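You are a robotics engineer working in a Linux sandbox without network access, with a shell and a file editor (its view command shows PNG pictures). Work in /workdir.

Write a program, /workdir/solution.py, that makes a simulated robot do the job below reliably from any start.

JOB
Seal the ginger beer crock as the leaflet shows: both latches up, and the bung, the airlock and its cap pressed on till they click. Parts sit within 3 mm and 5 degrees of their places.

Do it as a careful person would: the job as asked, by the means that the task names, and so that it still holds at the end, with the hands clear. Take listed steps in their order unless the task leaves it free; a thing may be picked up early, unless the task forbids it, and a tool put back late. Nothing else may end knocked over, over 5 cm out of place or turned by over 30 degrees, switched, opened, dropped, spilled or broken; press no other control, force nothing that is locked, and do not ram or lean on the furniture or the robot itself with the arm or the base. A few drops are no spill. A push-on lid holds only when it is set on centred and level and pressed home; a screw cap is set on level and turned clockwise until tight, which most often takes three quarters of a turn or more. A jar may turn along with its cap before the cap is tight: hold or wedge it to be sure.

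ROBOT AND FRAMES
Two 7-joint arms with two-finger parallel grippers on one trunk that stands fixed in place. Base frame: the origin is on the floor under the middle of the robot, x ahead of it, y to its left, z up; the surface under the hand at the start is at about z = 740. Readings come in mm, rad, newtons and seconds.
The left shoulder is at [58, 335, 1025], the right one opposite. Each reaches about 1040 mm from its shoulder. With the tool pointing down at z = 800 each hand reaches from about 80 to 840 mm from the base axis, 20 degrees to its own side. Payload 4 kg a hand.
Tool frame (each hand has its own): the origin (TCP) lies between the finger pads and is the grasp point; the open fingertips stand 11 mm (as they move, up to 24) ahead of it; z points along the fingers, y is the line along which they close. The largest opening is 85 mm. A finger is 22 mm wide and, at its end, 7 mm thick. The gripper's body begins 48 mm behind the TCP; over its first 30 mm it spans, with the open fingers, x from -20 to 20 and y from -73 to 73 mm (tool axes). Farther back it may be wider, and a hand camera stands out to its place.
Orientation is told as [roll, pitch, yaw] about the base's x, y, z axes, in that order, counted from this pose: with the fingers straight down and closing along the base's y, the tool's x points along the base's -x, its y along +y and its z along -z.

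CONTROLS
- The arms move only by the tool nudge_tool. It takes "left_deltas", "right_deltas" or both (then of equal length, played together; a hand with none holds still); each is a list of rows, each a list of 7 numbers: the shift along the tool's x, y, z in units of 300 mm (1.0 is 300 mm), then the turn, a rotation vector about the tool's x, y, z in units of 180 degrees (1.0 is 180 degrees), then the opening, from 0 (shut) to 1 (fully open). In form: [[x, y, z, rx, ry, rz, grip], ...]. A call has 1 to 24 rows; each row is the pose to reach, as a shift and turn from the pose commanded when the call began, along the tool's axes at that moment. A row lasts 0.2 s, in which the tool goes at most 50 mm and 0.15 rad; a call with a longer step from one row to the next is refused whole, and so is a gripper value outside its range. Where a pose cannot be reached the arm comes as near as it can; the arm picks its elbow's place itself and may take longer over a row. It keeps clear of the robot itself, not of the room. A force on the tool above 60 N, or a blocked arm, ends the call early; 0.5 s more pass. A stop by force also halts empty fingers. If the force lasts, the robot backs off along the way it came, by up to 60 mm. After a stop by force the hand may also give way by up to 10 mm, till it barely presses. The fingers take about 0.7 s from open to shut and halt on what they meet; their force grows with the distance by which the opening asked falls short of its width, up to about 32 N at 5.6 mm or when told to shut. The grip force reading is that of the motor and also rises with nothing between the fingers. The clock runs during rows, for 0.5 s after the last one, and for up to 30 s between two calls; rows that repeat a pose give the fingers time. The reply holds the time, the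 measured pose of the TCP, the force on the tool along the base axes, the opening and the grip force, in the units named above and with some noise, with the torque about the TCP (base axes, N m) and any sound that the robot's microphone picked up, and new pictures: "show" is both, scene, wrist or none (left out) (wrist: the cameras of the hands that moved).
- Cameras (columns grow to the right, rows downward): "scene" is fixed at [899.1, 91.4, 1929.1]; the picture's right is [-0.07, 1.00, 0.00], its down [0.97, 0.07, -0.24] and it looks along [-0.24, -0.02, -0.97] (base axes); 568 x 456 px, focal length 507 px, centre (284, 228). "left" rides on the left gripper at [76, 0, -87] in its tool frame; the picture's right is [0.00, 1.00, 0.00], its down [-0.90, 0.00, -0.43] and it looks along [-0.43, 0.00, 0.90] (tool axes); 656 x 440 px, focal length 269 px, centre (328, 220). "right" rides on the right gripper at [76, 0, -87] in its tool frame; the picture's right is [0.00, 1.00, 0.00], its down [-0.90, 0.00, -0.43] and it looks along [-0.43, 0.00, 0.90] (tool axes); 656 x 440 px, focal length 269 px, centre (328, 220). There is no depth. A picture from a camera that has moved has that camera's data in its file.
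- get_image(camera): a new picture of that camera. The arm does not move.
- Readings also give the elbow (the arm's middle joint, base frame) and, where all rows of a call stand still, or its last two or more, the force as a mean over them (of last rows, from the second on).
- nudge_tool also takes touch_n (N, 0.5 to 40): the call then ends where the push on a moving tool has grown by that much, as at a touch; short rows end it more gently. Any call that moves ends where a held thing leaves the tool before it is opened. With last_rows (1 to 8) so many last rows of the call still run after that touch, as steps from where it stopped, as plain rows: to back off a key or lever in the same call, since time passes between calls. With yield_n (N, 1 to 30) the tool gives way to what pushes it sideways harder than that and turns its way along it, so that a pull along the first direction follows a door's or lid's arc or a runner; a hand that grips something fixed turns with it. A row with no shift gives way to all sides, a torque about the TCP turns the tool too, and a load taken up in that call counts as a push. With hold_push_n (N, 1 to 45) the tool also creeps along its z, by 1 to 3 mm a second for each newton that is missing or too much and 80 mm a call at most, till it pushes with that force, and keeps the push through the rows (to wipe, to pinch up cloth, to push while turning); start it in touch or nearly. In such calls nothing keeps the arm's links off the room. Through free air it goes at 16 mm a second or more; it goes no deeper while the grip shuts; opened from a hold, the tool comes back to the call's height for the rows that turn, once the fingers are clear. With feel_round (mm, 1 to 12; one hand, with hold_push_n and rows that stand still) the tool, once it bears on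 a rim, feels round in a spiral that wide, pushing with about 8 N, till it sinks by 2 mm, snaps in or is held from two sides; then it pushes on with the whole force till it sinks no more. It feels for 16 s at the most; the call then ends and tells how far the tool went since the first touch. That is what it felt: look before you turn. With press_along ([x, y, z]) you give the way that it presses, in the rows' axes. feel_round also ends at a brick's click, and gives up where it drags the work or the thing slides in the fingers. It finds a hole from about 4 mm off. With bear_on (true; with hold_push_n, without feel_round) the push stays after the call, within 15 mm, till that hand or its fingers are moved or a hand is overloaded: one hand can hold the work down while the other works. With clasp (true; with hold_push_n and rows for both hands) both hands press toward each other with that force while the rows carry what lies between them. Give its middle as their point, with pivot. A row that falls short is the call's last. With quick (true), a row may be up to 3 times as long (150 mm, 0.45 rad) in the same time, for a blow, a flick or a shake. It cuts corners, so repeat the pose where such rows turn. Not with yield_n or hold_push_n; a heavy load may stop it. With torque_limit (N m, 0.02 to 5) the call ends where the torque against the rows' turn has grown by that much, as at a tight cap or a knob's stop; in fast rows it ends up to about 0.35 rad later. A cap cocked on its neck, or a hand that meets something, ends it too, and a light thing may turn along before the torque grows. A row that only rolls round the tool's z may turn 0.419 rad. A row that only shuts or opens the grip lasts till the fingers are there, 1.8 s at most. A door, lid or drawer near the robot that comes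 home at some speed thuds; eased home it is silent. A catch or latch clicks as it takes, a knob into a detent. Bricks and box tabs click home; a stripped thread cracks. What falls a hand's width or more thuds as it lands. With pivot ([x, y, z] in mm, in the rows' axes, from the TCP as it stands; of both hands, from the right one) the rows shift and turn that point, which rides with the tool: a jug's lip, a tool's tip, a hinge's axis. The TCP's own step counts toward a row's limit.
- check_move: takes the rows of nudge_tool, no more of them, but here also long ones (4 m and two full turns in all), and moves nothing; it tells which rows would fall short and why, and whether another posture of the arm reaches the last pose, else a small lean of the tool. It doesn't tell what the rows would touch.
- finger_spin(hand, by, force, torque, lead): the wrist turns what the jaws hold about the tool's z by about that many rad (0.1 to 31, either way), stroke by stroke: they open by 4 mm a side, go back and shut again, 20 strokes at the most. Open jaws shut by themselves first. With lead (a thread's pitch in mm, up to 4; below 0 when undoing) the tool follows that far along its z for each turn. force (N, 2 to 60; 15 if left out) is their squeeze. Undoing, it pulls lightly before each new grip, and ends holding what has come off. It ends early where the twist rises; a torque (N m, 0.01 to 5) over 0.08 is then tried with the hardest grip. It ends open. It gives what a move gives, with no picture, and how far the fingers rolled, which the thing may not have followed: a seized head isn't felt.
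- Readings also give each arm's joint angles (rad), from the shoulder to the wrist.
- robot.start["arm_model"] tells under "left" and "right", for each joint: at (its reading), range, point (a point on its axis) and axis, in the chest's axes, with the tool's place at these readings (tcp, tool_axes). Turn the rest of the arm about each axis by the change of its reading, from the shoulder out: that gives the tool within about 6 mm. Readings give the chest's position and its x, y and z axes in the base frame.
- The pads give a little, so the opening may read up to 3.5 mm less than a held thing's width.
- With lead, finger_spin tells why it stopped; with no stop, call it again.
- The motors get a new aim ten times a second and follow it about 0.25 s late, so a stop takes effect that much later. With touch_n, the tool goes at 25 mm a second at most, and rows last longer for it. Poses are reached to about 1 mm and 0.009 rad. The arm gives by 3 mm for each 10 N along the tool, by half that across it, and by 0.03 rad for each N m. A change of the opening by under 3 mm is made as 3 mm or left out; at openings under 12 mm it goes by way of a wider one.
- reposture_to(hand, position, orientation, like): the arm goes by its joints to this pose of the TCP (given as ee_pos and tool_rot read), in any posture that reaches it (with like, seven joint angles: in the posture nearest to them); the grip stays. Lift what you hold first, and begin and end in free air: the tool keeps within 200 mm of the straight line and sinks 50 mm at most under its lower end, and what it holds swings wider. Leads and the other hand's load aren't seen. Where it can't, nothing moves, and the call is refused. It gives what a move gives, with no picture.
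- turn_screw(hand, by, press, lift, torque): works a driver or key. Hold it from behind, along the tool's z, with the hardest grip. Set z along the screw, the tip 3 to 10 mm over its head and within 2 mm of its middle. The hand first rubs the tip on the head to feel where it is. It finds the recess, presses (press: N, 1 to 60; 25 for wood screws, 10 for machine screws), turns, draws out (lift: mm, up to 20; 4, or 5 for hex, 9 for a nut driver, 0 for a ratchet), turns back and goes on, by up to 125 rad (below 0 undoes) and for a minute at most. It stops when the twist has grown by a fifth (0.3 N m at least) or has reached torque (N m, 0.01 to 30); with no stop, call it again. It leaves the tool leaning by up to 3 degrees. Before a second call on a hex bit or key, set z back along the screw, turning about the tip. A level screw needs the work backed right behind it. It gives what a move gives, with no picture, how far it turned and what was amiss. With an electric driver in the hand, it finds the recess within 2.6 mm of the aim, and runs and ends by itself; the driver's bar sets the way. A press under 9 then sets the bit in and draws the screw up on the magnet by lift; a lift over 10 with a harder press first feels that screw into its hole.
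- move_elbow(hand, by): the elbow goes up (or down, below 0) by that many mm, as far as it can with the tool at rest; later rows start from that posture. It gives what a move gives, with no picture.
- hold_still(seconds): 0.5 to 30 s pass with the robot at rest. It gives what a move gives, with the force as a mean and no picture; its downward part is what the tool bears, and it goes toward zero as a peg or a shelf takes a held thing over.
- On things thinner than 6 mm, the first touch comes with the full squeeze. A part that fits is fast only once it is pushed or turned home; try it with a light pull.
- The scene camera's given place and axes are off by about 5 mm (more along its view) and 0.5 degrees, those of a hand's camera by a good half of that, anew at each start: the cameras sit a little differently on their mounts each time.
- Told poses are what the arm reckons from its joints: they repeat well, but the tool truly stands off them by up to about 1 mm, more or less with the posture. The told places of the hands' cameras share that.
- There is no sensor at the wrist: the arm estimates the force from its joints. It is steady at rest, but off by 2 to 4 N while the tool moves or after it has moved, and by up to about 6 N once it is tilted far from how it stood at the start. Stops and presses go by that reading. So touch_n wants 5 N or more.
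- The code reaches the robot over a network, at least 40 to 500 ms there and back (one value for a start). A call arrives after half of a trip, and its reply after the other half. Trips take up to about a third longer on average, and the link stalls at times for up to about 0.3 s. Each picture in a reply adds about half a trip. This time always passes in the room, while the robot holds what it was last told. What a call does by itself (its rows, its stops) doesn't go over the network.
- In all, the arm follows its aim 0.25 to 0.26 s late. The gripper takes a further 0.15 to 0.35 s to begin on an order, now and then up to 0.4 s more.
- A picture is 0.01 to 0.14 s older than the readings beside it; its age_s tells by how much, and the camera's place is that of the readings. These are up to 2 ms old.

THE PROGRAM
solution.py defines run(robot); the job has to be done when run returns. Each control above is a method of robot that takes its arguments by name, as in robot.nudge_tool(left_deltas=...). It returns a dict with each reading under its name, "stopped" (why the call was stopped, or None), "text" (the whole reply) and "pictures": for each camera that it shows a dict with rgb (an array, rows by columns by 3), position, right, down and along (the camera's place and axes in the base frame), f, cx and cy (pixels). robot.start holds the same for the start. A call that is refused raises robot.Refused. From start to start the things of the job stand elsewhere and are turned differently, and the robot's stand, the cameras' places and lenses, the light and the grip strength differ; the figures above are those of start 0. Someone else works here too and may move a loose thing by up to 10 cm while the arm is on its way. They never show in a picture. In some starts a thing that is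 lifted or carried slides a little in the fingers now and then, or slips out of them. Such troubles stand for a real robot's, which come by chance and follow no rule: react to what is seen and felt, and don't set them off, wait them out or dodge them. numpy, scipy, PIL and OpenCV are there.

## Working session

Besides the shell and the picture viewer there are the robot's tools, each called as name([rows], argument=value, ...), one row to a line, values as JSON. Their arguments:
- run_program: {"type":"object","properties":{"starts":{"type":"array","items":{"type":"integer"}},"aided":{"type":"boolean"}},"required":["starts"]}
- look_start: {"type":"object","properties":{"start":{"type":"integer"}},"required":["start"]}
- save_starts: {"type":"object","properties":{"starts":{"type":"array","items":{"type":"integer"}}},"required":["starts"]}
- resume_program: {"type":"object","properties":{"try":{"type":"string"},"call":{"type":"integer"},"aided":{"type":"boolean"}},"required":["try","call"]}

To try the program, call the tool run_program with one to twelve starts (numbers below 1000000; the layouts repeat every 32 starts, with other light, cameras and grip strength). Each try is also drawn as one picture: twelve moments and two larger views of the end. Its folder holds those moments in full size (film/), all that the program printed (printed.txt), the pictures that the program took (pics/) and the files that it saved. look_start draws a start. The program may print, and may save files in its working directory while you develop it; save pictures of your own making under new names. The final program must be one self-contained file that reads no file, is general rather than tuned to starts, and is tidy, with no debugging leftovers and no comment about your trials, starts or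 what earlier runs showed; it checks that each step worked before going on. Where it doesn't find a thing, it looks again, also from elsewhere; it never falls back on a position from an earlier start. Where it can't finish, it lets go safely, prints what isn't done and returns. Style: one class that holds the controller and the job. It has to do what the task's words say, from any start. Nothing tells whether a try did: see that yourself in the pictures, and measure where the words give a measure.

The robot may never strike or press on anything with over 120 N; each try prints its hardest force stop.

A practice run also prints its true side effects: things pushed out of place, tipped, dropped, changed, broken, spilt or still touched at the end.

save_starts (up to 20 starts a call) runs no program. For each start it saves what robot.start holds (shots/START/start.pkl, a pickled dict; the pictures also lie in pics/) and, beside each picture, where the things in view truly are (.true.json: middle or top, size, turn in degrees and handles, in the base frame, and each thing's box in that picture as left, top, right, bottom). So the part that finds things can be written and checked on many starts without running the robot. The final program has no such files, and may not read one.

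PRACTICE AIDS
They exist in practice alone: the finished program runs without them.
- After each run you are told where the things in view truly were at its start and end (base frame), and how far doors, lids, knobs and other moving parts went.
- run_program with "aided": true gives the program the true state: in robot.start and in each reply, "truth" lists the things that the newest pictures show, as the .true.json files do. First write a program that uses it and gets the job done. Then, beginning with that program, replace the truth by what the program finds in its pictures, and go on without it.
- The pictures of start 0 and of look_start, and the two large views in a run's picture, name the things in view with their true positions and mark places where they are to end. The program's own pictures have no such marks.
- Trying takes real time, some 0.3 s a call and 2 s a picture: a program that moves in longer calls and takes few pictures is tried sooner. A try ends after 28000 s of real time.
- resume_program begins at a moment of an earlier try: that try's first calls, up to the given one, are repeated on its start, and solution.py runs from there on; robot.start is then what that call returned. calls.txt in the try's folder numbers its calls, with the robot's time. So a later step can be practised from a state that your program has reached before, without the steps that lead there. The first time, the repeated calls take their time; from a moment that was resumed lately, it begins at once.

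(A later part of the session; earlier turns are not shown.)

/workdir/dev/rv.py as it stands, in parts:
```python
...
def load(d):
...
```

```bash
cd /workdir && cat src/e_track*; cat t51.py; cat t29.py; cat ls.sh lg.sh
```

```text
    # ------------------------------------------------------------------ keeping track of things

    @staticmethod
    def cheapest(plans):
        return min(filter(None, plans), key=lambda plan: plan.cost, default=None)

    @staticmethod
    def vantages(place):
        """Tool poses at a place that point at it from above, upright or leaning, and their costs."""
        leans, azimuths, rolls = np.array(
            [(lean, azimuth, roll) for lean in (0, 0.3, 0.6) for azimuth in round_angles(8 if lean else 1)
             for roll in round_angles(8)]).T
        return shift(*place) @ turn(2, azimuths) @ turn(1, leans) @ turn(2, rolls) @ DOWN, 4 * leans ** 2

    def look_at(self, place):
        """A closer view of a place, if a hand can get one."""
        tools, costs = self.vantages(place)
        tools = tools @ shift(-25, 0, -np.array([[190], [320]]))
        eyes = apply(tools, CAMERA[None]).reshape(-1, 3)
        hidden = self.blocked(eyes, place + 25 * UP, self.solids(skip=SMALL)).reshape(2, -1)
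        costs = costs + 20 * hidden + [[0], [4]] + self.random.uniform(0, 2, hidden.shape)
        plan = self.cheapest(self.choose(hand, tools[..., None, :, :], costs) for hand in HANDS)
        if not plan:
            return []
        self.travel(plan)
        return [self.look(plan.hand)]

    def survey(self, wanted):
        """Look over the table for all that isn't in a hand; look closer for the crock and what is wanted."""
        views = [] if self.things else [self.look(camera) for camera in ("scene",) + HANDS]
        for hand in HANDS:
            self.travel(self.lookout(hand, 0.0, 0.6))
            views.append(self.look(hand))
            self.travel(self.lookout(hand, 0.0, 0.0))
            self.parked[hand] = self.joints(hand)
        views.append(self.look("scene"))
        if wanted in self.let_go_at and wanted not in self.things and not any(self.held.values()):
            views += self.look_at(np.append(self.let_go_at[wanted][:2], TABLE + 60))
        in_hand = [held.name for held in self.held.values() if held]
        loose = [name for name in ("lid", "ring", "block", "cap", "float", "bung", "airlock")
                 if name not in self.seated + in_hand]
        before = {name: self.things.pop(name) for name in loose if name in self.things}
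        landmarks = [self.anchor()] if self.surveyed else ["leaflet", self.anchor()]
        scores = {name: self.take_in(name, views) for name in landmarks + loose}
        self.surveyed |= scores.get("leaflet", 0) > SURE
        for name in scores:
            if name == wanted or name in landmarks:
                self.search(name, views, scores[name])
            elif name in before and scores[name] < SURE:
                self.things[name] = before[name]
        self.surveyed = True

    def search(self, name, views, score):
        """Add closer views, of where a thing seems to be and then of the whole table, until it is found."""
        tour = [np.array([x, y, TABLE]) for x in (550, 800) for y in (0, -330, 330)]
        visited = []
        while (score < SURE or name in self.let_go_at and not visited) and tour and len(visited) < 10:
            place = self.things[name][:3, 3] if name in self.things else None
            if place is None or any(norm(place - other) < 50 for other in visited):
                place = tour.pop(0)
            visited.append(place)
            views += self.look_at(place)
            score = self.take_in(name, views)
        if score < SURE * 0.7 and name != "leaflet":
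            raise InterruptedError(f"the {name} isn't to be seen")

    def anchor(self):
        """The thing by which the crock is best recognised."""
        return "lid" if "lid" in self.seated else "crock"

    def take_in(self, name, views):
        """Search for a thing and note its pose; gives how sure that is."""
        found = self.find_leaflet(views) if name == "leaflet" else self.find(name, views)
        if found.score < SURE / 2:
            return found.score
        if name == self.anchor():
            self.things.setdefault("crock", found.pose)
            self.move(name, shift(*(found.pose - self.things[name])[:2, 3]))
            self.find_latches(views, 5)
        else:
            self.things[name] = found.pose
            if name == "ring" and name not in self.let_go_at and found.pose[2, 3] > TABLE + 6:
                crosses = shift(*found.pose[:2, 3], TABLE) @ turn(2, round_angles(120)[:30])
                self.things["rest"] = self.agree("rest", crosses, views, 8).pose
        return found.score

    def move(self, name, change):
        """Note a move of a thing, and of all that goes with it."""
        stack = ["crock"] + self.seated
        for other in stack if name in stack or name in LATCHES else [name]:
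            self.things[other] = change @ self.things[other]

    def seat(self, name):
        return self.things["crock"] @ shift(z=PARTS[name].seat)

    def lying(self, name):
        return name in SMALL and abs(self.things[name][2, 2]) < 0.7

    def pose(self, name):
        return self.latch_pose(name, self.latches[name]) if name in LATCHES else self.things[name]

    def locate(self, names, view):
        """Measure things that stand together, about where they were last seen; gives how sure that is.

        A view from the side doesn't tell how far away they are.
        """
        pose, lying = self.pose(names[0]), self.lying(names[0])
        sight = (self.pose(names[-1]) - self.eye(view))[:3, 3]
        steep = -unit(sight)[2] > 0.5
        ends = [0, 180] if steep and names[0] in ("bung", "airlock") else [0]
        degrees = np.add.outer(ends, np.arange(-15, 16, 5)).ravel() if lying else np.zeros(1)
        if names[-1] in LATCHES:
            degrees = np.arange(-5, 5.1, 1.0)
        turns = self.swivels(names[0], pose, degrees) @ inv(pose)
        offsets = self.flat_offsets(14, np.clip(norm(sight) / view.f, 0.8, 2))
        heading = turn(2, np.arctan2(sight[1], sight[0]))
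        offsets = apply(heading, offsets if steep else offsets[offsets[:, 0] == 0])
        seen = dict.fromkeys(names + ["crock"] * (names[0] in self.seated))
        scores = np.array([self.backing([self.outline(name, turned @ self.pose(name), view) for name in seen],
                                        view, offsets) for turned in turns])
        best = np.unravel_index((scores - 0.035 * norm(offsets, axis=1).clip(1.5, 6)).argmax(), scores.shape)
        if scores[best] < SURE * (0.5 if "airlock" in names or "bung" in names[1:] else 0.8):
            raise InterruptedError(f"the {names[0]} isn't where it was")
        self.move(names[0], shift(*offsets[best[1]]) @ turns[best[0]])

        frame, turning = shift(*self.pose(names[-1])[:3, 3]) @ heading, 0.1 if lying else 0.02 * (len(turns) > 1)
        slack = (3 * steep, 3, 0, 0, 0, turning) if names[0] in SMALL else (steep, 1, 0.3, 0.002, 0.002, turning)
        askew = names[0] in self.let_go_at and names[0] not in SMALL
        change = self.fit({name: self.pose(name) for name in names}, view, frame,
                          (3, 3, 3, 0.04, 0.04, 0) if askew else slack)
        offset, rotation = step_of(inv(frame) @ change @ frame)
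        self.move(names[0], change if askew else frame @ pose_of(offset * [1, 1, 0], rotation * UP) @ inv(frame))
        return scores[best]

    def check_way_up(self, name, view):
        """A small part may have come to stand on its head: the bung's outline tells, and the others' open ends."""
        pose, (radius, _, _, length) = self.things[name], STACKS[name][-1]
        other = pose @ shift(z=length) @ turn(1, np.pi)
        if name == "bung":
            self.things[name] = self.agree(name, [pose, other], [view], 8).pose
            return
        end = self.flat_offsets(0.8 * radius, 1.0) + np.maximum(pose, other)[:3, 3]
        dark, light = np.percentile(self.sample(view.smooth, self.project(view, end))[:, 0], [12, 70])
        if (light > 1.33 * dark) == (pose[2, 2] > 0):
            self.things[name] = other

    def locate_crock(self, view):
        self.locate([self.anchor()] + [name for name in self.seated[2:] if name != "float"][-1:], view)

    def calibrate(self, hand):
        """Take views of the crock from all round, to find how the hand's camera really sits."""
        top = max(self.things[part][2, 3] + STACKS[part][-1][3] for part in ["crock"] + self.seated)
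        tools, costs = self.vantages([*self.things["crock"][:2, 3], top])
        x, y, z, roll = np.transpose([(0, 45, -190, -0.9), (-30, -45, -190, 0), (0, 0, -190, 0.9),
                                      (10, 25, -70, 0.9), (15, 0, -70, 0), (10, -25, -70, -0.9)])
        plan = (self.choose(hand, tools[:, None] @ turn(2, roll) @ shift(x, y, z), costs, FULL_OPEN)
                or self.lookout(hand, 0.0, 0.6))
        self.set_opening(hand, FULL_OPEN)
        self.travel(plan)
        views = [self.look(hand)]
        for tool in plan.tools[1:]:
            self.expect(self.glide(hand, tool))
            views.append(self.look(hand))
        try:
            self.fit_mount(hand, views)
        except InterruptedError:
            self.mount.pop(hand, None)
            raise

    def fit_mount(self, hand, views):
        """Fit the camera's mount and the arm's error in height to the open fingers and the crock in the views."""
        blend = np.mean([view.picture["rgb"] for view in views], 0)
        own, tool = self.prepare(hand, dict(views[-1].picture, rgb=blend), masked=False), self.tool(hand)
        axes = own.told[:3, :3]
        found = self.agree("fingers", shift(*np.outer(axes[:, 2], np.arange(-16, 17, 1.5))) @ tool, [own], 9, axes)
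        seen = self.fit({"fingers": found.pose}, own, tool, [5, 5, 5, 0.004, 0.004, 0.004]) @ found.pose
        fingers = [self.trace("fingers", seen, own, 1.5)] * 4
        rough = self.mount[hand] = inv(own.told) @ tool @ inv(seen) @ own.told

        name, traces = self.anchor(), []
        for view in views:
            self.locate([name], view)
            traces.append(self.trace(name, self.things[name], view, 2.0))
        slack = np.array([2, 2, 2, 0.006, 0.006, 0.006, 20, 20, 1.0])

        def residuals(values):
            offset, rotation, moved = (values * slack).reshape(3, 3)
            self.mount[hand] = rough @ pose_of(offset, rotation)
            return np.concatenate([0.5 * values, self.misfit(fingers, tool),
                                   self.misfit(traces, shift(*moved) @ self.things[name])])

        values = least_squares(residuals, np.zeros(9), loss="soft_l1", f_scale=0.5, max_nfev=25).x
        if found.score < SURE or np.sqrt(np.mean(residuals(values) ** 2)) > 1.2:
            raise InterruptedError("the views of the crock don't agree")
        x, y, z = (values * slack)[6:]
        self.move(name, shift(x, y))
        self.find_latches(views, 1.5)
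        self.raised[hand] = -z * UP
        self.aim[hand] = shift(z=-z) @ self.aim[hand]

    def check_hold(self, hand, view):
        """Measure how the part lies in the fingers; most likely it has stayed, or slid downward."""
        held, tool = self.held[hand], self.tool(hand)
        name = held.name
        self.feel_hold(hand)
        if name in SMALL:
            view = self.prepare(hand, view.picture, masked=False)
        squashed = min(self.width(hand) / PARTS[name].width, 1) if name == "bung" else 1
        pose = tool @ np.diag([1, squashed, 1, 1]) @ held.pose
        pads = tool @ shift(z=fingertip(self.width(hand)) - 8)
        degrees = np.arange(-12, 13, 2)
        swings = pads @ turn(1, np.radians(degrees)) @ inv(pads)
        slides = self.flat_offsets(13, 0.5)[:, [0, 2, 1]]
        ways = unit(np.linspace(held.down, -tool[2, :3], 7) * [1, 0, 1])
        along = hinge(slides @ ways.T).max(1)
        across = np.sqrt(hinge((slides ** 2).sum(1) - along ** 2))
        doubt = 0.005 * (along + across) + 0.01 * np.abs(degrees)[:, None]
        if name in SMALL:
            doubt += (0.04 * np.minimum(along, 3) + 0.03 * hinge(along - 7.5) + 0.05 * across
                      + 0.02 * np.minimum(np.abs(degrees), 4)[:, None])
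        slides = slides @ tool[:3, :3].T
        scores = self.match(name, swings @ pose, view, slides)[0]
        swing, slide = np.unravel_index((scores - doubt).argmax(), doubt.shape)
        change = shift(*slides[slide]) @ swings[swing]
        if name not in SMALL:
            change = self.fit({name: change @ pose}, view, pads, (1, 0.7, 1, 0.01, 0.02, 0)) @ change
        held.pose, held.down = inv(tool) @ change @ tool @ held.pose, -tool[2, :3]

# lid minus crock after each step, and every part's final offset from the crock's axis and from its holder
import pickle,glob,sys,re,numpy as np
np.set_printoptions(precision=2,suppress=True,linewidth=150)
R=[]; F=[]
for d in sorted(sum((glob.glob('runs/'+a) for a in sys.argv[1:]),[])):
    L=open(d+'/log.txt').read(); S=pickle.load(open(d+'/shots.pkl','rb'))
    if 'confirm cap' not in L: continue
    idx=[int(re.findall(r'#(\d+) confirm '+n,L)[-1]) for n in ('lid','bung','airlock','float','cap')]
    idx.insert(1,int(re.findall(r'#(\d+) locate lid bung|#(\d+) locate lid [-\d]',L[L.index('===== bung'):])[0][1] or idx[1]))
    off=lambda i,a,b: np.subtract(S[i]['T'][a]['centre'],S[i]['T'][b]['centre'])[:2]
    R.append([off(i,'lid','crock') for i in idx])
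    i=idx[-1]; j=idx[-2]; r=int(re.findall(r'#(\d+) confirm ring',L)[-1])
    F.append([off(r,'ring','crock'),off(i,'lid','crock'),off(i,'airlock','crock'),off(j,'float','crock'),off(i,'cap','crock'),off(j,'float','airlock')])
R=np.array(R); F=np.array(F); print(len(R))
for n,r in zip(('placed','latched','bung','airlock','float','cap'),R.swapaxes(0,1)): print('lid after',n,r.mean(0),r.std(0))
for n,r in zip(('ring','lid','airlock','float','cap','float-airlock'),F.swapaxes(0,1)): print(n,r.mean(0),r.std(0),np.sort(np.hypot(*r.T))[-4:])
import pickle,glob,sys,numpy as np
for d in sorted(sum((glob.glob('runs/'+a) for a in sys.argv[1:]),[])):
    S=pickle.load(open(d+'/shots.pkl','rb')); out=[]; last=None
    for i,x in enumerate(S):
        T=x['T']
        if 'float' in T and 'airlock' in T and 920<T['float']['centre'][2]<955 and np.hypot(*np.subtract(T['float']['centre'],T['airlock']['centre'])[:2])<8:
            held=[h.name[0] for h in x['snap']['held'].values() if h]
            e=tuple(int(a) for a in np.subtract(T['float']['centre'],T['airlock']['centre']))+(T['float']['tilt'],T['airlock']['tilt'])
            if e!=last: out.append(f'{i}{"".join(held)}:{e}'); last=e
    if out: print(d[5:],' '.join(out).replace(', ',','))
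# short log
sh /workdir/lg.sh $1 | grep -E "=====|pick |confirm|recover|DROP|lands|EXC|END|Trace|Error|heard" | grep -v -E "snap|click" | cut -c1-125
# usage: lg.sh run_dir
grep -v -e take_in -e "recover None" /workdir/runs/$1/log.txt | sed -e "s/stopped in row [0-9]* ([a-z]* hand): //; s/the force on the tool changed.*/TOUCH/; s/{'touch_n': \([0-9]*\)}/t\1/; s/'hold_push_n': /push/; s/ tilt 0.0\/0//; s/nudge //" | cut -c1-150
```

```bash
cd /workdir && export OMP_NUM_THREADS=1 && python3 t29.py '042_*' '040_*' '036_*' | cut -c1-200; python3 t51.py '042_*' '040_*'
```

```text
036_start64 57f:(1,-2,32,0,0) 58:(1,-2,11,0,0) 65:(1,-2,11,1,1)
036_start65 57f:(1,0,33,0,0) 58:(1,0,11,0,0)
036_start66 63f:(0,1,32,0,1) 64:(0,1,11,1,1) 71:(1,0,11,0,0)
036_start67 72f:(0,0,33,0,1) 73:(0,1,11,0,1) 80:(0,1,11,1,1)
036_start68 63f:(0,-1,32,0,1) 64:(0,-1,11,1,1) 71:(-1,-1,11,0,0)
036_start69 57f:(0,1,33,0,0) 58:(0,1,11,0,0)
036_start70 60f:(1,1,32,0,0) 61:(1,1,11,0,0) 68:(0,1,11,1,1)
036_start71 57f:(1,0,33,0,0) 58:(1,1,11,0,0)
036_start72 63f:(1,0,32,0,0) 64:(1,0,11,0,0) 71:(1,0,11,1,1)
036_start73 57f:(0,0,33,0,0) 58:(0,0,11,0,0) 65:(1,0,11,0,0)
036_start74 57f:(0,0,32,0,0) 58:(0,0,11,0,0)
036_start75 65f:(0,2,33,0,0) 66:(0,1,11,0,0)
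040_start96 60f:(1,-1,33,0,0) 61:(1,-1,11,0,0) 89:(0,0,11,0,0)
040_start97 63f:(0,-1,34,1,0) 64:(0,-1,11,0,0)
042_start106 66f:(0,0,33,0,0) 67:(0,0,11,0,0)
042_start107 62f:(0,0,32,1,0) 63:(0,0,11,0,0) 77:(-1,1,11,0,0)
042_start108 63f:(0,0,29,1,0) 64:(0,1,11,0,0) 71:(0,0,11,0,0)
042_start109 63f:(0,-2,33,11,1) 64:(3,-1,10,0,1) 71:(3,-1,11,1,1)
042_start110 58f:(0,0,32,0,0) 59:(0,-1,11,0,0) 66:(-1,-1,11,0,0)
042_start111 63f:(0,1,33,0,0) 64:(0,1,11,0,0) 71:(0,0,11,0,0)
042_start112 57f:(0,0,32,0,1) 58:(-1,-1,11,1,1) 65:(0,-2,11,0,0)
042_start113 57f:(0,1,33,0,0) 58:(0,0,11,0,0)
042_start114 57f:(0,1,32,0,0) 58:(0,1,11,0,0) 65:(-1,1,11,0,0)
042_start115 62f:(0,1,32,0,1) 63:(0,1,11,1,1) 70:(0,1,11,1,0)
042_start116 66f:(0,1,33,0,1) 67:(0,0,11,1,1) 74:(0,0,11,0,0)
042_start117 63f:(1,0,32,0,0) 64:(1,0,11,0,0) 71:(1,1,11,1,1)
14
lid after placed [0.5  0.07] [0.73 0.7 ]
lid after latched [0.43 0.36] [0.73 0.61]
lid after bung [0.71 0.36] [0.7  0.81]
lid after airlock [0.79 0.29] [0.67 0.8 ]
lid after float [0.79 0.29] [0.67 0.8 ]
lid after cap [0.71 0.29] [0.59 0.8 ]
ring [-0.36  0.  ] [0.48 1.13] [1.41 1.41 2.   2.  ]
lid [0.71 0.29] [0.59 0.8 ] [1.41 1.41 1.41 2.24]
airlock [1.07 0.5 ] [0.59 0.82] [2.   2.24 2.24 2.24]
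float [1.14 0.36] [0.74 0.81] [2.   2.24 2.24 3.  ]
cap [1.14 0.57] [0.64 0.9 ] [2.24 2.24 2.24 2.24]
float-airlock [ 0.29 -0.07] [0.88 0.8 ] [1.   1.41 1.41 3.16]
```

```bash
cd /workdir && cat src/d_vis.py src/d_vis2.py; cat dev/wrap.py
```

```text
    # ------------------------------------------------------------------ pictures

    def look(self, camera):
        return self.prepare(camera, self.robot.get_image(camera=camera)["pictures"][camera])

    def camera_pose(self, camera, picture):
        """A hand's camera is fixed to its tool, so its told place is used once only."""
        axes = Rotation.from_matrix(np.transpose([picture[key] for key in ("right", "down", "along")]))
        told = pose_of(picture["position"], axes.as_rotvec())
        if camera not in HANDS:
            return told
        return self.tool(camera) @ self.rides.setdefault(camera, inv(self.tool(camera)) @ told)

    def prepare(self, camera, picture, masked=True):
        """A view: the camera, colours against the table's, edge directions and what the robot hides."""
        smooth = cv2.GaussianBlur(np.asarray(picture["rgb"], np.float32), (0, 0), 0.8) + 10
        logs = np.log(smooth)
        view = Record(camera=camera, told=self.camera_pose(camera, picture), picture=picture, smooth=smooth,
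                      f=picture["f"], centre=np.array([picture["cx"], picture["cy"]]) - 0.5)
        view.carried = {held.name: self.tool(hand) @ held.pose for hand, held in self.held.items() if held}
        view.free = self.unhidden(view) if masked else np.ones(logs.shape[:2], np.float32)

        across, down = (cv2.Sobel(logs, -1, *order, scale=1 / 8) for order in ((1, 0), (0, 1)))
        energy = (across ** 2 + down ** 2).sum(-1)
        energy += 5 * np.median(energy) + 0.025 ** 2
        view.edges = np.dstack([(across ** 2 - down ** 2).sum(-1) / energy, 2 * (across * down).sum(-1) / energy])
        view.edges *= view.free[..., None]

        view.colour = logs @ np.float32([[1, 0, 1 / 3], [-1, -1, 1 / 3], [0, 1, 1 / 3]])
        spots = self.project(view, self.table_grid(15.0, TABLE)[8:-8, 8:-8].reshape(-1, 3))
        table = self.sample(view.colour, spots[self.sample(view.free, spots) > 0.9])
        if len(table) < 30:
            table = view.colour[view.free > 0]
        greyness = norm(table[:, :2] - np.median(table[:, :2], 0), axis=1)
        view.colour -= np.median(table[greyness <= np.median(greyness)], 0)
        return view

    def unhidden(self, view):
        """One where the view is clear of the robot, else zero."""
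        free = np.ones(view.smooth.shape[:2], np.float32)
        for hand in HANDS:
            if hand == view.camera:
                half, tip = self.width(hand) / 2, fingertip(self.width(hand))
                finger = [(11.5, half, half + 9, tip + 1), (11.5, half, half + 9, tip - 38)]
                links = [(12, half, half + 17, tip - 35), (21, 8 + half / 2, 70, tip - 78),
                         (19, half, half + 25, tip - 55)]
                palm = [(31, 0, 45, -66), (31, 0, 45, -80), (-30, 0, 45, -62)]
                for piece, side in itertools.product((finger, links, palm), (1, -1)):
                    corners = np.array([(sign * x, side * y, z) for x, *ys, z in piece for y in ys for sign in (1, -1)])
                    spots = self.project(view, apply(self.tool(hand), corners))
                    cv2.fillConvexPoly(free, cv2.convexHull(spots.round().astype(np.int32)), 0)
                balls = self.link_balls(self.frames(self.arms[hand], self.joints(hand)))[:3]
            else:
                frames = self.frames(self.arms[hand], self.joints(hand))
                balls = np.vstack([self.link_balls(frames), self.carry(frames[7], self.hand_balls(self.width(hand)))])
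            depths = apply(inv(view.told), balls[:, :3])[:, 2]
            for spot, radius, depth in zip(self.project(view, balls[:, :3]), balls[:, 3], depths):
                if depth > 2 * radius:
                    cv2.circle(free, spot.round().astype(int).tolist(), int(1.25 * view.f * radius / depth), 0, -1)
        free[:2] = free[-2:] = free[:, :2] = free[:, -2:] = 0
        return cv2.erode(free, np.ones((3, 3)))

    def eye(self, view):
        return view.told @ self.mount.get(view.camera, np.eye(4))

    def project(self, view, points):
        to_camera = inv(self.eye(view))
        local = points @ to_camera[:3, :3].T + to_camera[:3, 3]
        return (view.centre + view.f * local[..., :2] / np.maximum(local[..., 2:], 1.0)).clip(-9000, 9000)

    @staticmethod
    def sample(image, spots):
        """Values of an image at pixel places; zero outside it."""
        count = spots[..., 0].size
        flat = np.resize(spots.astype(np.float32), (count // 1024 + 1, 1024, 2))
        values = cv2.remap(image, flat, None, cv2.INTER_LINEAR).reshape((-1,) + image.shape[2:])
        return values[:count].reshape(spots.shape[:-1] + image.shape[2:])

    @staticmethod
    def table_grid(pitch, height):
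        """Points over all of the table that the arms can reach."""
        return np.stack(np.meshgrid(np.arange(200, 1130, pitch), np.arange(-720, 721, pitch), height,
                                    indexing="ij"), -1)[:, :, 0]

    @staticmethod
    def likeness(name, colours):
        mean, spread = np.float32(COLOURS[name])
        return np.exp(-0.25 * (((colours - mean) / spread) ** 2).sum(-1))

    @staticmethod
    def blocked(points, eye, solids):
        """Which points the solids hide from an eye."""
        hidden = np.zeros(len(points), bool)
        for pose, half, bore in solids:
            start = apply(inv(pose), points)
            ray = apply(inv(pose), eye[None]) - start + 1e-9
            flat = slice(0 if bore is None else -1, None)
            cuts = (np.multiply.outer([[-1], [1]], half[flat] - 0.8) - start[:, flat]) / ray[:, flat]
            enter, leave = hinge(cuts.min(0).max(1)), np.minimum(cuts.max(0).min(1), 1)
            inside = enter < leave
            if bore is not None:
                start, ray = start[:, :2], ray[:, :2]
                nearest = np.clip(-(start * ray).sum(1) / (ray ** 2).sum(1), enter, leave)
                radii = norm(start + np.array([nearest, enter, leave])[..., None] * ray, axis=-1)
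                inside &= (radii[0] < half[0] - 0.8) & (radii.max(0) > bore + 0.8 * (bore > 0))
            hidden |= inside
        return hidden

    @staticmethod
    def contour(name, eye):
        """Points on a thing's edges and the steps between them, for an eye in the thing's frame."""
        points, steps, lines = [], [], []
        if name in CIRCLES:
            close = norm(eye) < 200
            for radius, height, facing in CIRCLES[name] + FINE_CIRCLES.get(name, []) * int(close):
                outward = circle(1.0, 0.0, int(radius) + 16)
                rim = radius * outward + height * UP
                shows = ((eye - rim) * outward).sum(1) * facing * (eye[2] - height) <= 0
                points.append(rim[shows])
                steps.append(np.cross(UP, outward[shows]) * radius * 2 * np.pi / len(rim))
            for radius, _, low, high in STACKS[name]:
                if norm(eye[:2]) > radius:
                    for side in (1, -1):
                        angle = np.arctan2(eye[1], eye[0]) + side * np.arccos(radius / norm(eye[:2]))
                        lines.append([(radius * np.cos(angle), radius * np.sin(angle), z) for z in (low, high)])
        elif name == "fingers":
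            lines = np.vstack([FINGER_EDGES, FINGER_EDGES * [1, -1, 1]])
        elif name in LATCHES:
            corners = [(0, -13, 12), (0, -13, 60), (0, 13, 60), (0, 13, 12)]
            lines = zip(corners, corners[1:])
        else:
            corners = np.array([(-1, -1, 0), (1, -1, 0), (1, 1, 0), (-1, 1, 0), (-1, -1, 0)]) / 2
            if name in BOXES:
                faces = [(corners + UP) * size for size in BOXES[name]]
            else:
                sheet = (corners + [0, 0.5, 0]) * [BOARD.width, BOARD.length, 0]
                faces = [apply(turn(0, np.pi / 2 - BOARD.lean), sheet)]
            lines = [line for face in faces for line in zip(face, face[1:])]
        for a, b in lines:
            step = np.subtract(b, a)
            count = int(np.sqrt(norm(step)) * 1.6) + 1
            points.append(a + np.outer(np.arange(count) + 0.5, step / count))
            steps.append(np.tile(step / count, (count, 1)))
        return np.vstack(points), np.vstack(steps)

    def outline(self, name, pose, view):
        """The edges of a thing that a view should show: points, normals and lengths in the picture."""
        eye = self.eye(view)[:3, 3]
        points, steps = self.contour(name, apply(inv(pose), eye[None])[0])
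        points, steps = apply(pose, points), steps @ pose[:3, :3].T
        spots = self.project(view, points)
        along = self.project(view, points + steps / 2) - self.project(view, points - steps / 2)
        solids = self.solids(skip=(name, "airlock") if name == "float" else (name,)) + [
            solid for other, carried in view.carried.items() if other != name for solid in self.shape(other, carried)]
        own = self.blocked(points, eye, self.shape(name, pose) if name in CIRCLES else [])
        shown = ~own & ~self.blocked(points, eye, solids) & (self.sample(view.free, spots) > 0.9)
        return Record(points=points[shown], normals=unit(along[shown]) @ [[0, -1], [1, 0]],
                      lengths=norm(along[shown], axis=1), share=shown.sum() / max((~own).sum(), 1))

    def backing(self, outlines, view, offsets):
        """How well the view's edges bear out some outlines, shifted by each offset: from 0 to 1."""
        points, normals, lengths = (np.concatenate([vars(outline)[key] for outline in outlines])
                                    for key in ("points", "normals", "lengths"))
        x, y = normals.T
        wanted = np.stack([x * x - y * y, 2 * x * y], 1) * lengths[:, None]
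        found = self.sample(view.edges, self.project(view, points + offsets[:, None]))
        return np.einsum("opc,pc->o", found, wanted) / (lengths.sum() + 15)

    def match(self, name, poses, view, offsets):
        """The backing of each pose of a thing at each offset, and how much of each pose is in view."""
        outlines = [self.outline(name, pose, view) for pose in poses]
        return (np.array([self.backing([outline], view, offsets) for outline in outlines]),
                np.array([outline.share for outline in outlines]))

    def trace(self, name, pose, view, reach):
        """Pair a thing's edge points with the sharpest edges within so many pixels of them."""
        outline = self.outline(name, pose, view)
        span = np.arange(-reach - 0.5, reach + 0.51, 0.25)
        spots = self.project(view, outline.points)[:, None] + span[:, None] * outline.normals[:, None]
        profile = self.sample(view.smooth, spots)
        profile /= profile.mean(1, keepdims=True) + 1
        slope = norm(profile[:, 4:] - profile[:, :-4], axis=-1)
        peak = np.zeros(slope.shape, bool)
        peak[:, 1:-1] = (slope[:, 1:-1] >= slope[:, :-2]) & (slope[:, 1:-1] >= slope[:, 2:])
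        best = (peak * np.sqrt(slope) * np.exp(-(span[2:-2] / reach) ** 2)).argmax(1)
        rows = np.arange(len(best))
        sharpness = slope[rows, best] * peak[rows, best]
        weights = np.sqrt(np.minimum(outline.lengths / 4, 1)) * sharpness ** 2 / (sharpness ** 2 + 0.05 ** 2)
        return Record(view=view, points=apply(inv(pose), outline.points), spots=spots[rows, best + 2],
                      normals=outline.normals * weights[:, None])

    def misfit(self, traces, pose):
        """How far, in weighted pixels, the traced edges lie from those of a pose."""
        return np.concatenate([((self.project(trace.view, apply(pose, trace.points)) - trace.spots)
                                * trace.normals).sum(1) for trace in traces])

    def fit(self, poses, view, frame, slack):
        """The move of several things as one that fits them to a view's edges.

        slack: how far they may be expected to shift along and turn about the frame's axes.
        """
        slack = np.array(slack, float)
        free, values = np.flatnonzero(slack), np.zeros(np.count_nonzero(slack))

        def move(values):
            change = np.zeros(6)
            change[free] = values * slack[free]
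            return frame @ pose_of(change[:3], change[3:]) @ inv(frame)

        def residuals(values):
            return np.concatenate([values] + [self.misfit([traces[name]], move(values) @ pose)
                                              for name, pose in poses.items()])

        for reach in (3.0, 2.0, 1.5):
            traces = {name: self.trace(name, move(values) @ pose, view, reach) for name, pose in poses.items()}
            values = least_squares(residuals, values, loss="soft_l1", f_scale=0.5, max_nfev=8).x
        return move(values)

    # ------------------------------------------------------------------ finding things

    @staticmethod
    def flat_offsets(reach, pitch):
        """Shifts along x and y, on a grid."""
        steps = np.arange(-int(reach / pitch), int(reach / pitch) + 1) * pitch
        return np.array([(x, y, 0) for x in steps for y in steps if np.hypot(x, y) <= reach + pitch / 2])

    @staticmethod
    def swivels(name, pose, angles):
        """A pose turned about the upright through the thing's middle."""
        middle = (pose @ [0, 0, SMALL.get(name, 0), 1])[:3]
        return shift(*middle) @ turn(2, np.radians(angles)) @ shift(*-middle) @ pose

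    def agree(self, name, poses, views, reach, plane=np.eye(3)):
        """Of several poses, each shifted in a plane by up to reach, the one that the views bear out best.

        The cameras may be off, so each view finds its own shift, which counts across its line of sight.
        """
        poses = np.array(poses)
        totals, weights, seen = np.zeros((3, len(poses)))
        pulls, firmness = np.zeros((len(poses), 3)), np.zeros((len(poses), 3, 3))
        for view in views:
            if max(self.outline(name, pose, view).share for pose in poses[::len(poses) // 3 + 1]) < 0.12:
                continue
            sight = (poses[0] - self.eye(view))[:3, 3]
            pixel, ray = norm(sight) / view.f, unit(sight) @ plane * [1, 1, 0]
            offsets = self.flat_offsets(reach + 5 * (view.camera == "scene"), max(1.1 * pixel, reach / 12))
            scores, shares = self.match(name, poses, view, offsets @ plane.T)
            weight = shares * min(2 / pixel, 2.5) ** 2
            totals += weight * scores.max(1)
            weights += weight
            seen += shares
            firm = np.multiply.outer(weight * hinge(scores.max(1)) ** 2, np.eye(3) - np.outer(ray, ray))
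            firmness += firm
            pulls += np.einsum("pij,pj->pi", firm, offsets[scores.argmax(1)])
        scores = totals / (weights + 0.25) * np.minimum(seen / (0.3 if len(views) == 1 else 0.9), 1)
        best = scores.argmax()
        offset = plane @ np.linalg.solve(firmness[best] + 1e-6 * np.eye(3), pulls[best])
        return Record(score=scores[best], index=best, pose=shift(*offset) @ poses[best])

    def colour_maps(self, name, views, grid):
< truncated lines 261-343 >
...])]
        ways = [] if name == "airlock" else [np.eye(4)[None]]
        if name == "airlock" or name in SMALL and self.upset:
            lying = shift(z=STACKS[name][-1][0]) @ turn(1, np.pi / 2) @ shift(z=-SMALL[name])
            ways.append(turn(2, round_angles(20)) @ lying)
        if name in SMALL and self.upset:
            ways.append(shift(z=[STACKS[name][-1][3]]) @ turn(1, np.pi))
        return ways

    def tint(self, name, pose, views):
        """How well the colour seen on a part's upper face suits it: from 0 to 1."""
        if name not in FACES:
            return 1.0
        points, total, count = apply(pose, circle(*FACES[name], 24)), 0.0, 1e-6
        for view in views:
            eye, spots = self.eye(view)[:3, 3], self.project(view, points)
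            weights = self.sample(view.free, spots) / norm(eye - pose[:3, 3]) ** 2 * 1e6
            weights *= ~self.blocked(points, eye, self.solids(skip=(name, "airlock")))
            total += weights @ self.sample(cv2.dilate(self.likeness(name, view.colour), np.ones((4, 4))), spots)
            count += weights.sum()
        return np.clip((total / count - 0.2) / 0.25, 0, 1)

    def tumbled(self, name, views):
        """The pose, at any height and slant, in which a dropped ring or lid best suits the colours in the views."""
        edge, height = FACES["ring"][0], FACES[name][1] - 2
        radii = [edge] if name == "ring" else [45, edge - 2]
        marks = np.vstack([circle(radius, height, 20) for radius in radii + [edge + 14]])
        signs = np.repeat([1 / len(radii)] * len(radii) + [-0.6], 20)
        maps = [self.likeness(name, view.colour) * view.free for view in views]
        middle = np.append(self.let_go_at[name][:2], TABLE + 65)
        values = np.append(middle, [0, 0]) + self.random.uniform(-1, 1, (30000, 5)) * [220, 220, 70, 1, 1]
        for spread in (10, 8, 6, 4, 3, 2, 1.5, 1):
            poses = shift(*values[:, :3].T) @ turn(0, values[:, 3]) @ turn(1, values[:, 4])
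            points = apply(poses, marks)
            scores = -0.02 * hinge(TABLE - points[:, -40:-20, 2].min(1))
            for view, image in zip(views, maps):
                pixel = norm(self.eye(view)[:3, 3] - middle) / view.f
                blur = np.hypot(spread, 0 if view.camera in self.mount else 3 * pixel) / pixel
                scores += self.sample(cv2.GaussianBlur(image, (0, 0), blur), self.project(view, points)) @ signs / pixel
            best = np.argsort(-scores)[:150 if spread > 5 else 20]
            values = np.repeat(values[best], 50, 0)
            values += self.random.normal(0, spread, values.shape) * [1, 1, 1, 1 / edge, 1 / edge]
        return poses[best[0]]

    def find(self, name, views):
        """Search the views for a thing; gives the pose that fits best and its score."""
        top = {"block": BLOCK[2], "airlock": 17.5, "lid": 10, "crock": 110}.get(name) or STACKS[name][-1][3] - 4
        reach = 40 if name in ("block", "crock") else 13
        found = [self.agree(name, [self.things[name]], views, 6) if name == self.anchor() and name in self.things
                 else Record(score=0.0, pose=None)]
        for height, region in self.supports(name):
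            for (place, strength), (unusual, ways) in itertools.product(self.blobs(name, views, height + top, region),
                                                                        enumerate(self.ways_to_rest(name))):
                result = self.agree(name, shift(*place[:2], height) @ ways, views, reach)
                turns = np.arange(-12, 13, 3) if len(ways) > 1 else [0]
                result = self.agree(name, self.swivels(name, result.pose, turns), views, 8)
                unlikely = (name not in self.let_go_at and (unusual or name == "ring" and height == TABLE)
                            or name in ("float", "cap") and result.pose[2, 2] < -0.7)
                result.score *= min(strength + 0.7, 1) * (0.85 if unlikely else 1)
                found.append(result)
        if name in self.let_go_at:
            seat, guesses = self.seat(name), []
            if name in self.things:
                guesses.append(([self.things[name]], 1.0))
            if name not in SMALL:
                guesses.append(([self.tumbled(name, views)], 0.95))
            if norm((self.let_go_at[name] - seat[:3, 3])[:2]) < 40:
                guesses.append((shift(z=np.arange(0, 9 if name in SMALL else 1, 2)) @ seat, 1.0))
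            for poses, trust in guesses:
                found.append(self.agree(name, poses, views, 3))
                found[-1].score *= trust * self.tint(name, found[-1].pose, views)
        if name == "airlock" and "block" in self.things:
            for hole in self.things["block"] @ shift(np.array([-75, 75]), 0, BLOCK[2] - 22):
                if all(norm((pose - hole)[:2, 3]) > 30 for pose in self.things.values()):
                    found.append(self.agree(name, [hole], views, 6))
        return max(found, key=lambda result: result.score)

    def find_leaflet(self, views):
        """The leaflet is the one large patch of white paper that is full of print."""
        maps = []
        for view in views:
            print_density = cv2.blur(norm(view.edges, axis=-1), (25, 25))
            paper = cv2.blur(self.likeness("leaflet", view.colour) * view.free, (15, 15))
            printed = np.minimum(paper / 0.5, 1) * np.minimum(print_density / 0.3, 1)
            maps.append(np.float32((printed - 0.45) * view.free))
        face = np.array([(u, v, 0) for u in np.linspace(-0.43, 0.43, 6) * BOARD.width
                         for v in np.linspace(0.1, 0.9, 5) * BOARD.length])
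        tilt = turn(0, np.pi / 2 - BOARD.lean)

        def best(places, yaws):
            scores = np.zeros((len(yaws), len(places)))
            for (i, yaw), (view, image) in itertools.product(enumerate(yaws), zip(views, maps)):
                board = turn(2, yaw) @ tilt
                facing = unit(self.eye(view)[:3, 3] - places - board[:3, 1] * BOARD.length / 2) @ board[:3, 2]
                spots = self.project(view, places[:, None] + apply(board, face))
                scores[i] += self.sample(image, spots).mean(1) * np.clip(facing * 4, 0, 1)
            i, j = np.unravel_index(scores.argmax(), scores.shape)
            return places[j], yaws[i]

        place, yaw = best(self.table_grid(40.0, TABLE)[:, 4:-4].reshape(-1, 3), round_angles(24))
        place, yaw = best(place + self.flat_offsets(50, 10), yaw + np.radians(np.arange(-15, 16, 3)))
        result = Record(pose=shift(*place) @ turn(2, yaw))
        for degrees, pitch, reach in ((26, 1.0, 45), (8, 1.0, 35), (3, 0.5, 15)):
            turns = np.arange(-degrees, degrees + 0.1, pitch)
            result = self.agree("leaflet", self.swivels("leaflet", result.pose, turns), views, reach)
        return result

    def find_latches(self, views, reach):
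        """Turn the crock's pose so that the latches' edges fit the views."""
        angles = {name: self.latches.get(name, LATCH.open) for name in LATCHES}
        crock, self.latches = self.things["crock"], {}
        for turns in (np.arange(0, 360, 4.0), np.arange(-4, 4.1, 0.5)):
            turns = turns[np.argsort(np.abs(np.angle(np.exp(1j * np.radians(turns)))), kind="stable")]
            scores = []
            for pose in self.swivels("crock", crock, turns):
                self.things["crock"] = pose
                scores.append(sum(self.agree(name, [self.latch_pose(name, angle)], views, reach).score
                                  for name, angle in angles.items()))
            crock = self.swivels("crock", crock, turns[np.argmax(np.round(scores, 6))])
        self.things["crock"], self.latches = crock, angles
        return max(scores) / 2



# ---------------------------------------------------------------- development wrapper
import pickle as _pickle, time as _time, traceback as _tb
_NAMES={'stoneware crock':'crock','sealing ring':'ring','crock lid':'lid','rubber bung':'bung','airlock':'airlock','airlock float':'float','airlock cap':'cap','wooden parts block':'block'}
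class _Proxy:
    def __init__(s,robot):
        s._r=robot; s.start=robot.start; s.Refused=robot.Refused; s.T={}; s.n=0; s.log=open('log.txt','w'); s._note(robot.start); s.t=0; s.last=None
    def _note(s,rep):
        t=rep.get('truth')
        if t:
            for x in (t['things'] if isinstance(t,dict) else t): s.T[_NAMES.get(x['name'],x['name'])]=x
    def say(s,*a): print(f'[{s.n} t{s.t:.0f}]',*a,file=s.log,flush=True)
    def __getattr__(s,k):
        f=getattr(s._r,k)
        def g(**kw):
            rep=f(**kw); s.n+=1; s._note(rep); s.t=rep.get('t',s.t); s.last=rep
            if k!='get_image':
                h='left' if ('left_deltas' in kw or kw.get('hand')=='left') else 'right'
                o={a:b for a,b in kw.items() if a in('touch_n','hold_push_n','feel_round')}
                hd=[l for l in rep['text'].splitlines() if 'heard' in l]
                F=np.round(rep[h+'_force']).astype(int).tolist()
                if o or hd or rep['stopped'] or np.abs(F).max()>9: s.say('  ',k[:5],h[0],o or '',np.round(rep[h+'_ee_pos'],1).tolist(),'F',F,'w',rep[h+'_gripper_width'],hd or '',(rep['stopped'] or '')[:90])
            return rep
        return g
def _f(a,d=1): return ' '.join(f'{x:.{d}f}' for x in np.ravel(a))
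class _Dev(CrockSealer):
    def __init__(s,robot):
        super().__init__(robot); s.shots=[]; s.say=robot.say; s.troubles=s.troubles[:2]
    def snap(s): return _pickle.loads(_pickle.dumps({k:v for k,v in vars(s).items() if k in('opening','aim','held','mount','rides','raised','things','seated','let_go_at','upset','latches','surveyed','parked','free_y','heard')}))
    def prepare(s,camera,picture,masked=True):
        v=super().prepare(camera,picture,masked); v.id=len(s.shots)
        if not masked: return v
        s.shots.append(dict(tag='',n=s.robot.n,cam=camera,pic=picture,rep={k:x for k,x in s.state.items() if k not in('pictures','arm_model','truth')},T=dict(s.robot.T),snap=s.snap())); return v
    def err(s,name,pose):
        t=s.robot.T.get(name)
        if not t or name not in STACKS: return ''
        e=(pose@[0,0,STACKS[name][-1][3]/2,1])[:3]-t['centre']
        return f"err {_f(e)} tilt {np.degrees(np.arccos(np.clip(pose[2,2],-1,1))):.1f}/{t['tilt']}"
    def agree(s,*a,**k):
        r=super().agree(*a,**k); s.sc=getattr(s,'sc',[])[-3:]+[r.score]; return r
    def match(s,*a):
        r=super().match(*a); s.lm=r[0].max(); return r
    def take_in(s,name,views):
        r=super().take_in(name,views); s.say('take_in',name,f'{r:.2f}',_f(s.things[name][:3,3],0) if name in s.things else None,s.err(name,s.things[name]) if name in s.things else ''); return r
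    def locate(s,names,view,*a,**k):
        r=0
        try: r=super().locate(names,view,*a,**k); return r
        finally: s.say(f'#{view.id} locate',' '.join(names),f'{r:.2f}',_f(s.pose(names[0])[:3,3]),s.err(names[0],s.pose(names[0])) or s.err('lid',s.things['lid']))
    def check_hold(s,hand,view):
        old=s.held[hand].pose
        try: return super().check_hold(hand,view)
        finally:
            h=s.held[hand]; t=s.robot.T.get(h.name); s.shots[view.id]['tag']='hold'
            tr=_f((inv(s.tool(hand))@np.append(t['centre'],1))[:3]) if t else ''
            s.say(f'#{view.id} hold',h.name,_f(getattr(s,'lm',0),2),'d',_f((h.pose-old)[:3,3]),'w',s.width(hand),s.err(h.name,s.tool(hand)@h.pose),'true',tr)
    def calibrate(s,hand):
        try: return super().calibrate(hand)
        finally: s.say('calibrate',hand,_f(step_of(s.mount.get(hand,np.eye(4)))[0]),_f(np.degrees(step_of(s.mount.get(hand,np.eye(4)))[1]),2),'dz',_f(s.raised[hand][2]),s.err('crock',s.things['crock']))
    def confirm(s,name,hand,*a):
        try: return super().confirm(name,hand,*a)
        finally: s.say(f'#{len(s.shots)-1} confirm',name,_f(s.sc[-1:]+[getattr(s,'lt',0)],2),s.err(name,s.things[name]) if name in s.things else '')
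    def latch_angle(s,name,view):
        r=super().latch_angle(name,view); s.say(f'#{view.id} latch',name,f'{np.degrees(r):.0f} {s.sc[-1]:.2f}',[(k,v['now']) for k,v in s.robot.T.items() if 'latch' in k]); return r
    def tint(s,*a):
        r=super().tint(*a); s.lt=r; return r
    def place(s,hand):
        name=s.held[hand].name; s.dropped=getattr(s,'dropped',set())
        s.todrop=name in _CFG.get('drop',()) and name not in s.dropped; s.dropped.add(name)
        try: return super().place(hand)
        finally: s.todrop=False
    def travel(s,plan):
        if getattr(s,'todrop',False) and s.held[plan.hand]:
            s.todrop=False; h=plan.hand; s.park(s.other(h)); name=s.held[h].name
            R=[s.joints(h)]+s.route(h,s.polish(h,plan.angles,plan.tools[0]))
            f=np.random.default_rng(int(abs(s.aim[h][0,3])*10)+_CFG.get('seed',0)).uniform(*_CFG.get('f',(0,1)))*(len(R)-1)
            for c in R[1:int(f)+1]: s.swing(h,c)
            k=min(int(f),len(R)-2); s.swing(h,R[k]+(R[k+1]-R[k])*(f-k))
            w=s.opening[h]; s.say('DROP',name,f'{f/(len(R)-1):.2f}',_f((s.tool(h)@s.held[h].pose)[:3,3],0))
            s.set_opening(h,min(s.width(h)+25,85)); s.set_opening(h,w); s.look('scene'); t=s.robot.T[name]; s.say('   lands',t['centre'],t['tilt'])
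            raise InterruptedError('let fall for practice')
        return super().travel(plan)
    def pick(s,name,plan):
        s.say('pick',name,plan.hand,f'cost {plan.cost:.1f} lean {np.degrees(np.arccos(-plan.grip[2,2])):.0f} open {plan.opening}'); return super().pick(name,plan)
    def recover(s,*a,**k):
        s.say('recover',''.join(_tb.format_exc().splitlines()[-1:])); return super().recover(*a,**k)
    def do(s,step):
        s.say('=====',step,f'cpu {_time.process_time():.0f}'); return super().do(step)
def run(robot):
    p=_Proxy(robot)
    if _CFG.get('resume'):
        d,i=_CFG['resume']; d='/workdir/runs/'+d; p.start={**_pickle.load(open(d+'/start.pkl','rb')),**{k:v for k,v in robot.start.items() if k!='arm_model'}}
    s=_Dev(p)
    if _CFG.get('resume'):
        x=_pickle.load(open(d+'/shots.pkl','rb'))[i]; vars(s).update(x['snap']); p.T={**x['T'],**p.T}; s.aim={h:s.tool(h) for h in HANDS}
        s.let_go_at.update({n:np.array(p.T[n]['centre'])+30 for n in x['snap'].get('fallen',())})
        [s.let_go_at.pop(n,None) for n in s.seated]
        global STEPS
        STEPS=STEPS[STEPS.index(_CFG['step']):]
        if _CFG.get("recover"):
            try: s.recover(STEPS[0],True)
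            except InterruptedError as e: s.say("EXC",e)
    try: exec(_CFG['do'],dict(globals(),s=s,p=p)) if 'do' in _CFG else s.run()
    except Exception: s.say(_tb.format_exc()); print("CRASH",_tb.format_exc().splitlines()[-1])
    finally:
        s.say('END cpu',_time.process_time())
        for x in s.shots: x['pic']=dict(x['pic'],rgb=cv2.imencode('.png',np.asarray(x['pic']['rgb']))[1])
        _pickle.dump(s.shots,open('shots.pkl','wb')); _pickle.dump({k:v for k,v in robot.start.items() if k not in('pictures','truth')},open('start.pkl','wb'))
```

```bash
cd /workdir && sh lg.sh 042_start109 | sed -n '/===== float/,/END/p'; cat runs/042_start109/printed.txt; ls runs/042_start109
```

```text
[189 t293] ===== float cpu 33
[189 t293] pick float right cost 6.0 lean 10 open 45
[194 t304] #57 locate float 0.82 646.5 -145.8 769.0 err 0.5 0.2 0.5
[196 t305] #58 locate float 0.85 646.3 -145.8 769.0 err 0.3 0.2 0.5
[198 t308]    r t12 [643.4, -146.1, 817.4] F [2, -1, 1] w 45.2  
[200 t310] #59 hold float 0.56 d 0.0 0.0 0.0 w 22.8 err 0.3 0.0 -0.5 true -2.7 -0.1 30.0
[203 t313] #60 hold float 0.54 d -0.5 0.0 -0.0 w 22.8 err 0.0 -0.1 0.3 tilt 0.1/0 true -3.1 -0.2 30.9
[206 t316] #61 hold float 0.49 d 0.0 0.0 0.0 w 22.8 err -0.2 -0.4 -0.6 tilt 0.1/0 true -2.6 -0.4 30.0
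[206 t316] #61 locate lid airlock 0.82 572.0 39.9 852.0 err 0.0 0.9 -0.0
[209 t318] #62 hold float 0.54 d -0.0 -0.0 -0.0 w 22.8 err -1.1 -0.2 0.2 tilt 0.1/0 true -2.0 0.1 31.0
[209 t318] #62 locate lid airlock 0.80 572.0 39.8 852.0 err -0.0 0.8 -0.0
[211 t322]    r t7 [570.0, 38.8, 977.0] F [0, 0, -1] w 22.8  
[212 t322] #63 locate lid airlock 0.86 571.6 39.7 852.0 err -0.4 0.7 -0.0
[216 t327] #64 locate lid airlock 0.90 571.4 39.6 852.0 err -0.6 0.6 -0.0
[216 t327] #64 confirm float 0.48 1.00 err -2.6 0.6 -0.5
[216 t327] ===== cap cpu 35
[216 t327] pick cap right cost 5.1 lean 0 open 64
[219 t331] #65 locate cap 0.83 690.3 -135.0 769.0 err 0.3 -0.0 0.5
[221 t333] #66 locate cap 0.85 690.2 -134.6 769.0 err 0.2 0.4 0.5
[223 t336]    r t12 [689.7, -135.3, 793.4] F [1, 1, 0] w 64.0  
[225 t338] #67 hold cap 0.82 d -0.5 0.0 0.0 w 42.0 err -0.1 -0.3 -0.5 true 0.3 -0.3 17.1
[228 t341] #68 hold cap 0.76 d -1.0 0.0 0.0 w 41.6 err -1.4 0.1 -0.9 true 0.4 0.5 16.7
[231 t344] #69 hold cap 0.77 d -0.0 0.0 0.0 w 41.6 err -1.1 0.1 -2.1 tilt 0.3/0 true -0.0 0.6 15.5
[231 t344] #69 locate lid airlock 0.86 571.7 39.6 852.0 err -0.3 0.6 -0.0
[234 t346] #70 hold cap 0.78 d 0.0 -0.0 0.0 w 41.6 err -1.4 -0.6 -1.4 tilt 0.2/0 true 0.5 0.2 16.2
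[234 t346] #70 locate lid airlock 0.85 571.8 39.6 852.0 err -0.2 0.6 -0.0
[236 t350]    r t7 [572.7, 39.9, 961.7] F [-1, -1, -1] w 41.6 ['heard: snap'] TOUCH
[237 t352]    r {push15} [572.9, 40.1, 961.5] F [-4, -4, 16] w 41.6  
[238 t355]    r {push2} [573.1, 40.2, 961.6] F [0, 0, 2] w 41.6  
[242 t360] #71 locate lid airlock 0.91 572.1 39.8 852.0 err 0.1 0.8 -0.0
[242 t360] #71 confirm cap 0.08 1.00 err -0.9 -0.2 -0.5 tilt 0.0/1
[243 t363] END cpu 36.868615888
The crock is sealed.
calls.txt
film
film.png
log.txt
pics
printed.txt
shots.pkl
solution.py
start.pkl
```

```bash
cd /workdir && python3 - <<'E'
import pickle,cv2,numpy as np
S=pickle.load(open('runs/042_start109/shots.pkl','rb'))
for i in (60,61,62,63,64,71):
    T=S[i]['T']; print(i,T['float']['centre'],T['float']['tilt'],T['airlock']['centre'],T['crock']['centre'],S[i]['rep']['right_ee_pos'])
print(S[64]['T']['float'])
ims=[]
for i in (61,62,63,64):
    im=cv2.imdecode(S[i]['pic']['rgb'],1)[:,:,::-1]
    ims.append(cv2.resize(im[100:340,208:448],None,fx=2,fy=2,interpolation=cv2.INTER_CUBIC))
cv2.imwrite('m.png',np.vstack([np.hstack(ims[:2]),np.hstack(ims[2:])]))
E
```

```text
60 [646.0, -146.0, 898.0] 0 [573.0, 41.0, 915.0] [571.0, 39.0, 799.0] [643.7, -146.3, 928.7]
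61 [572.0, 40.0, 1014.0] 0 [573.0, 41.0, 915.0] [571.0, 39.0, 799.0] [569.7, 38.9, 1043.8]
62 [573.0, 40.0, 974.0] 0 [573.0, 41.0, 915.0] [571.0, 39.0, 799.0] [569.8, 39.1, 1004.6]
63 [571.0, 38.0, 948.0] 11 [571.0, 40.0, 915.0] [571.0, 39.0, 799.0] [570.0, 38.8, 977.0]
64 [574.0, 39.0, 925.0] 0 [571.0, 40.0, 915.0] [571.0, 39.0, 799.0] [559.7, 35.6, 1036.3]
71 [576.0, 39.0, 925.0] 1 [573.0, 40.0, 914.0] [571.0, 39.0, 799.0] [572.3, 39.6, 1019.6]
{'name': 'airlock float', 'centre': [574.0, 39.0, 925.0], 'size': [23.0, 23.0, 37.0], 'yaw': -56.0, 'tilt': 0, 'foot_top_z': [906.0, 944.0]}
```

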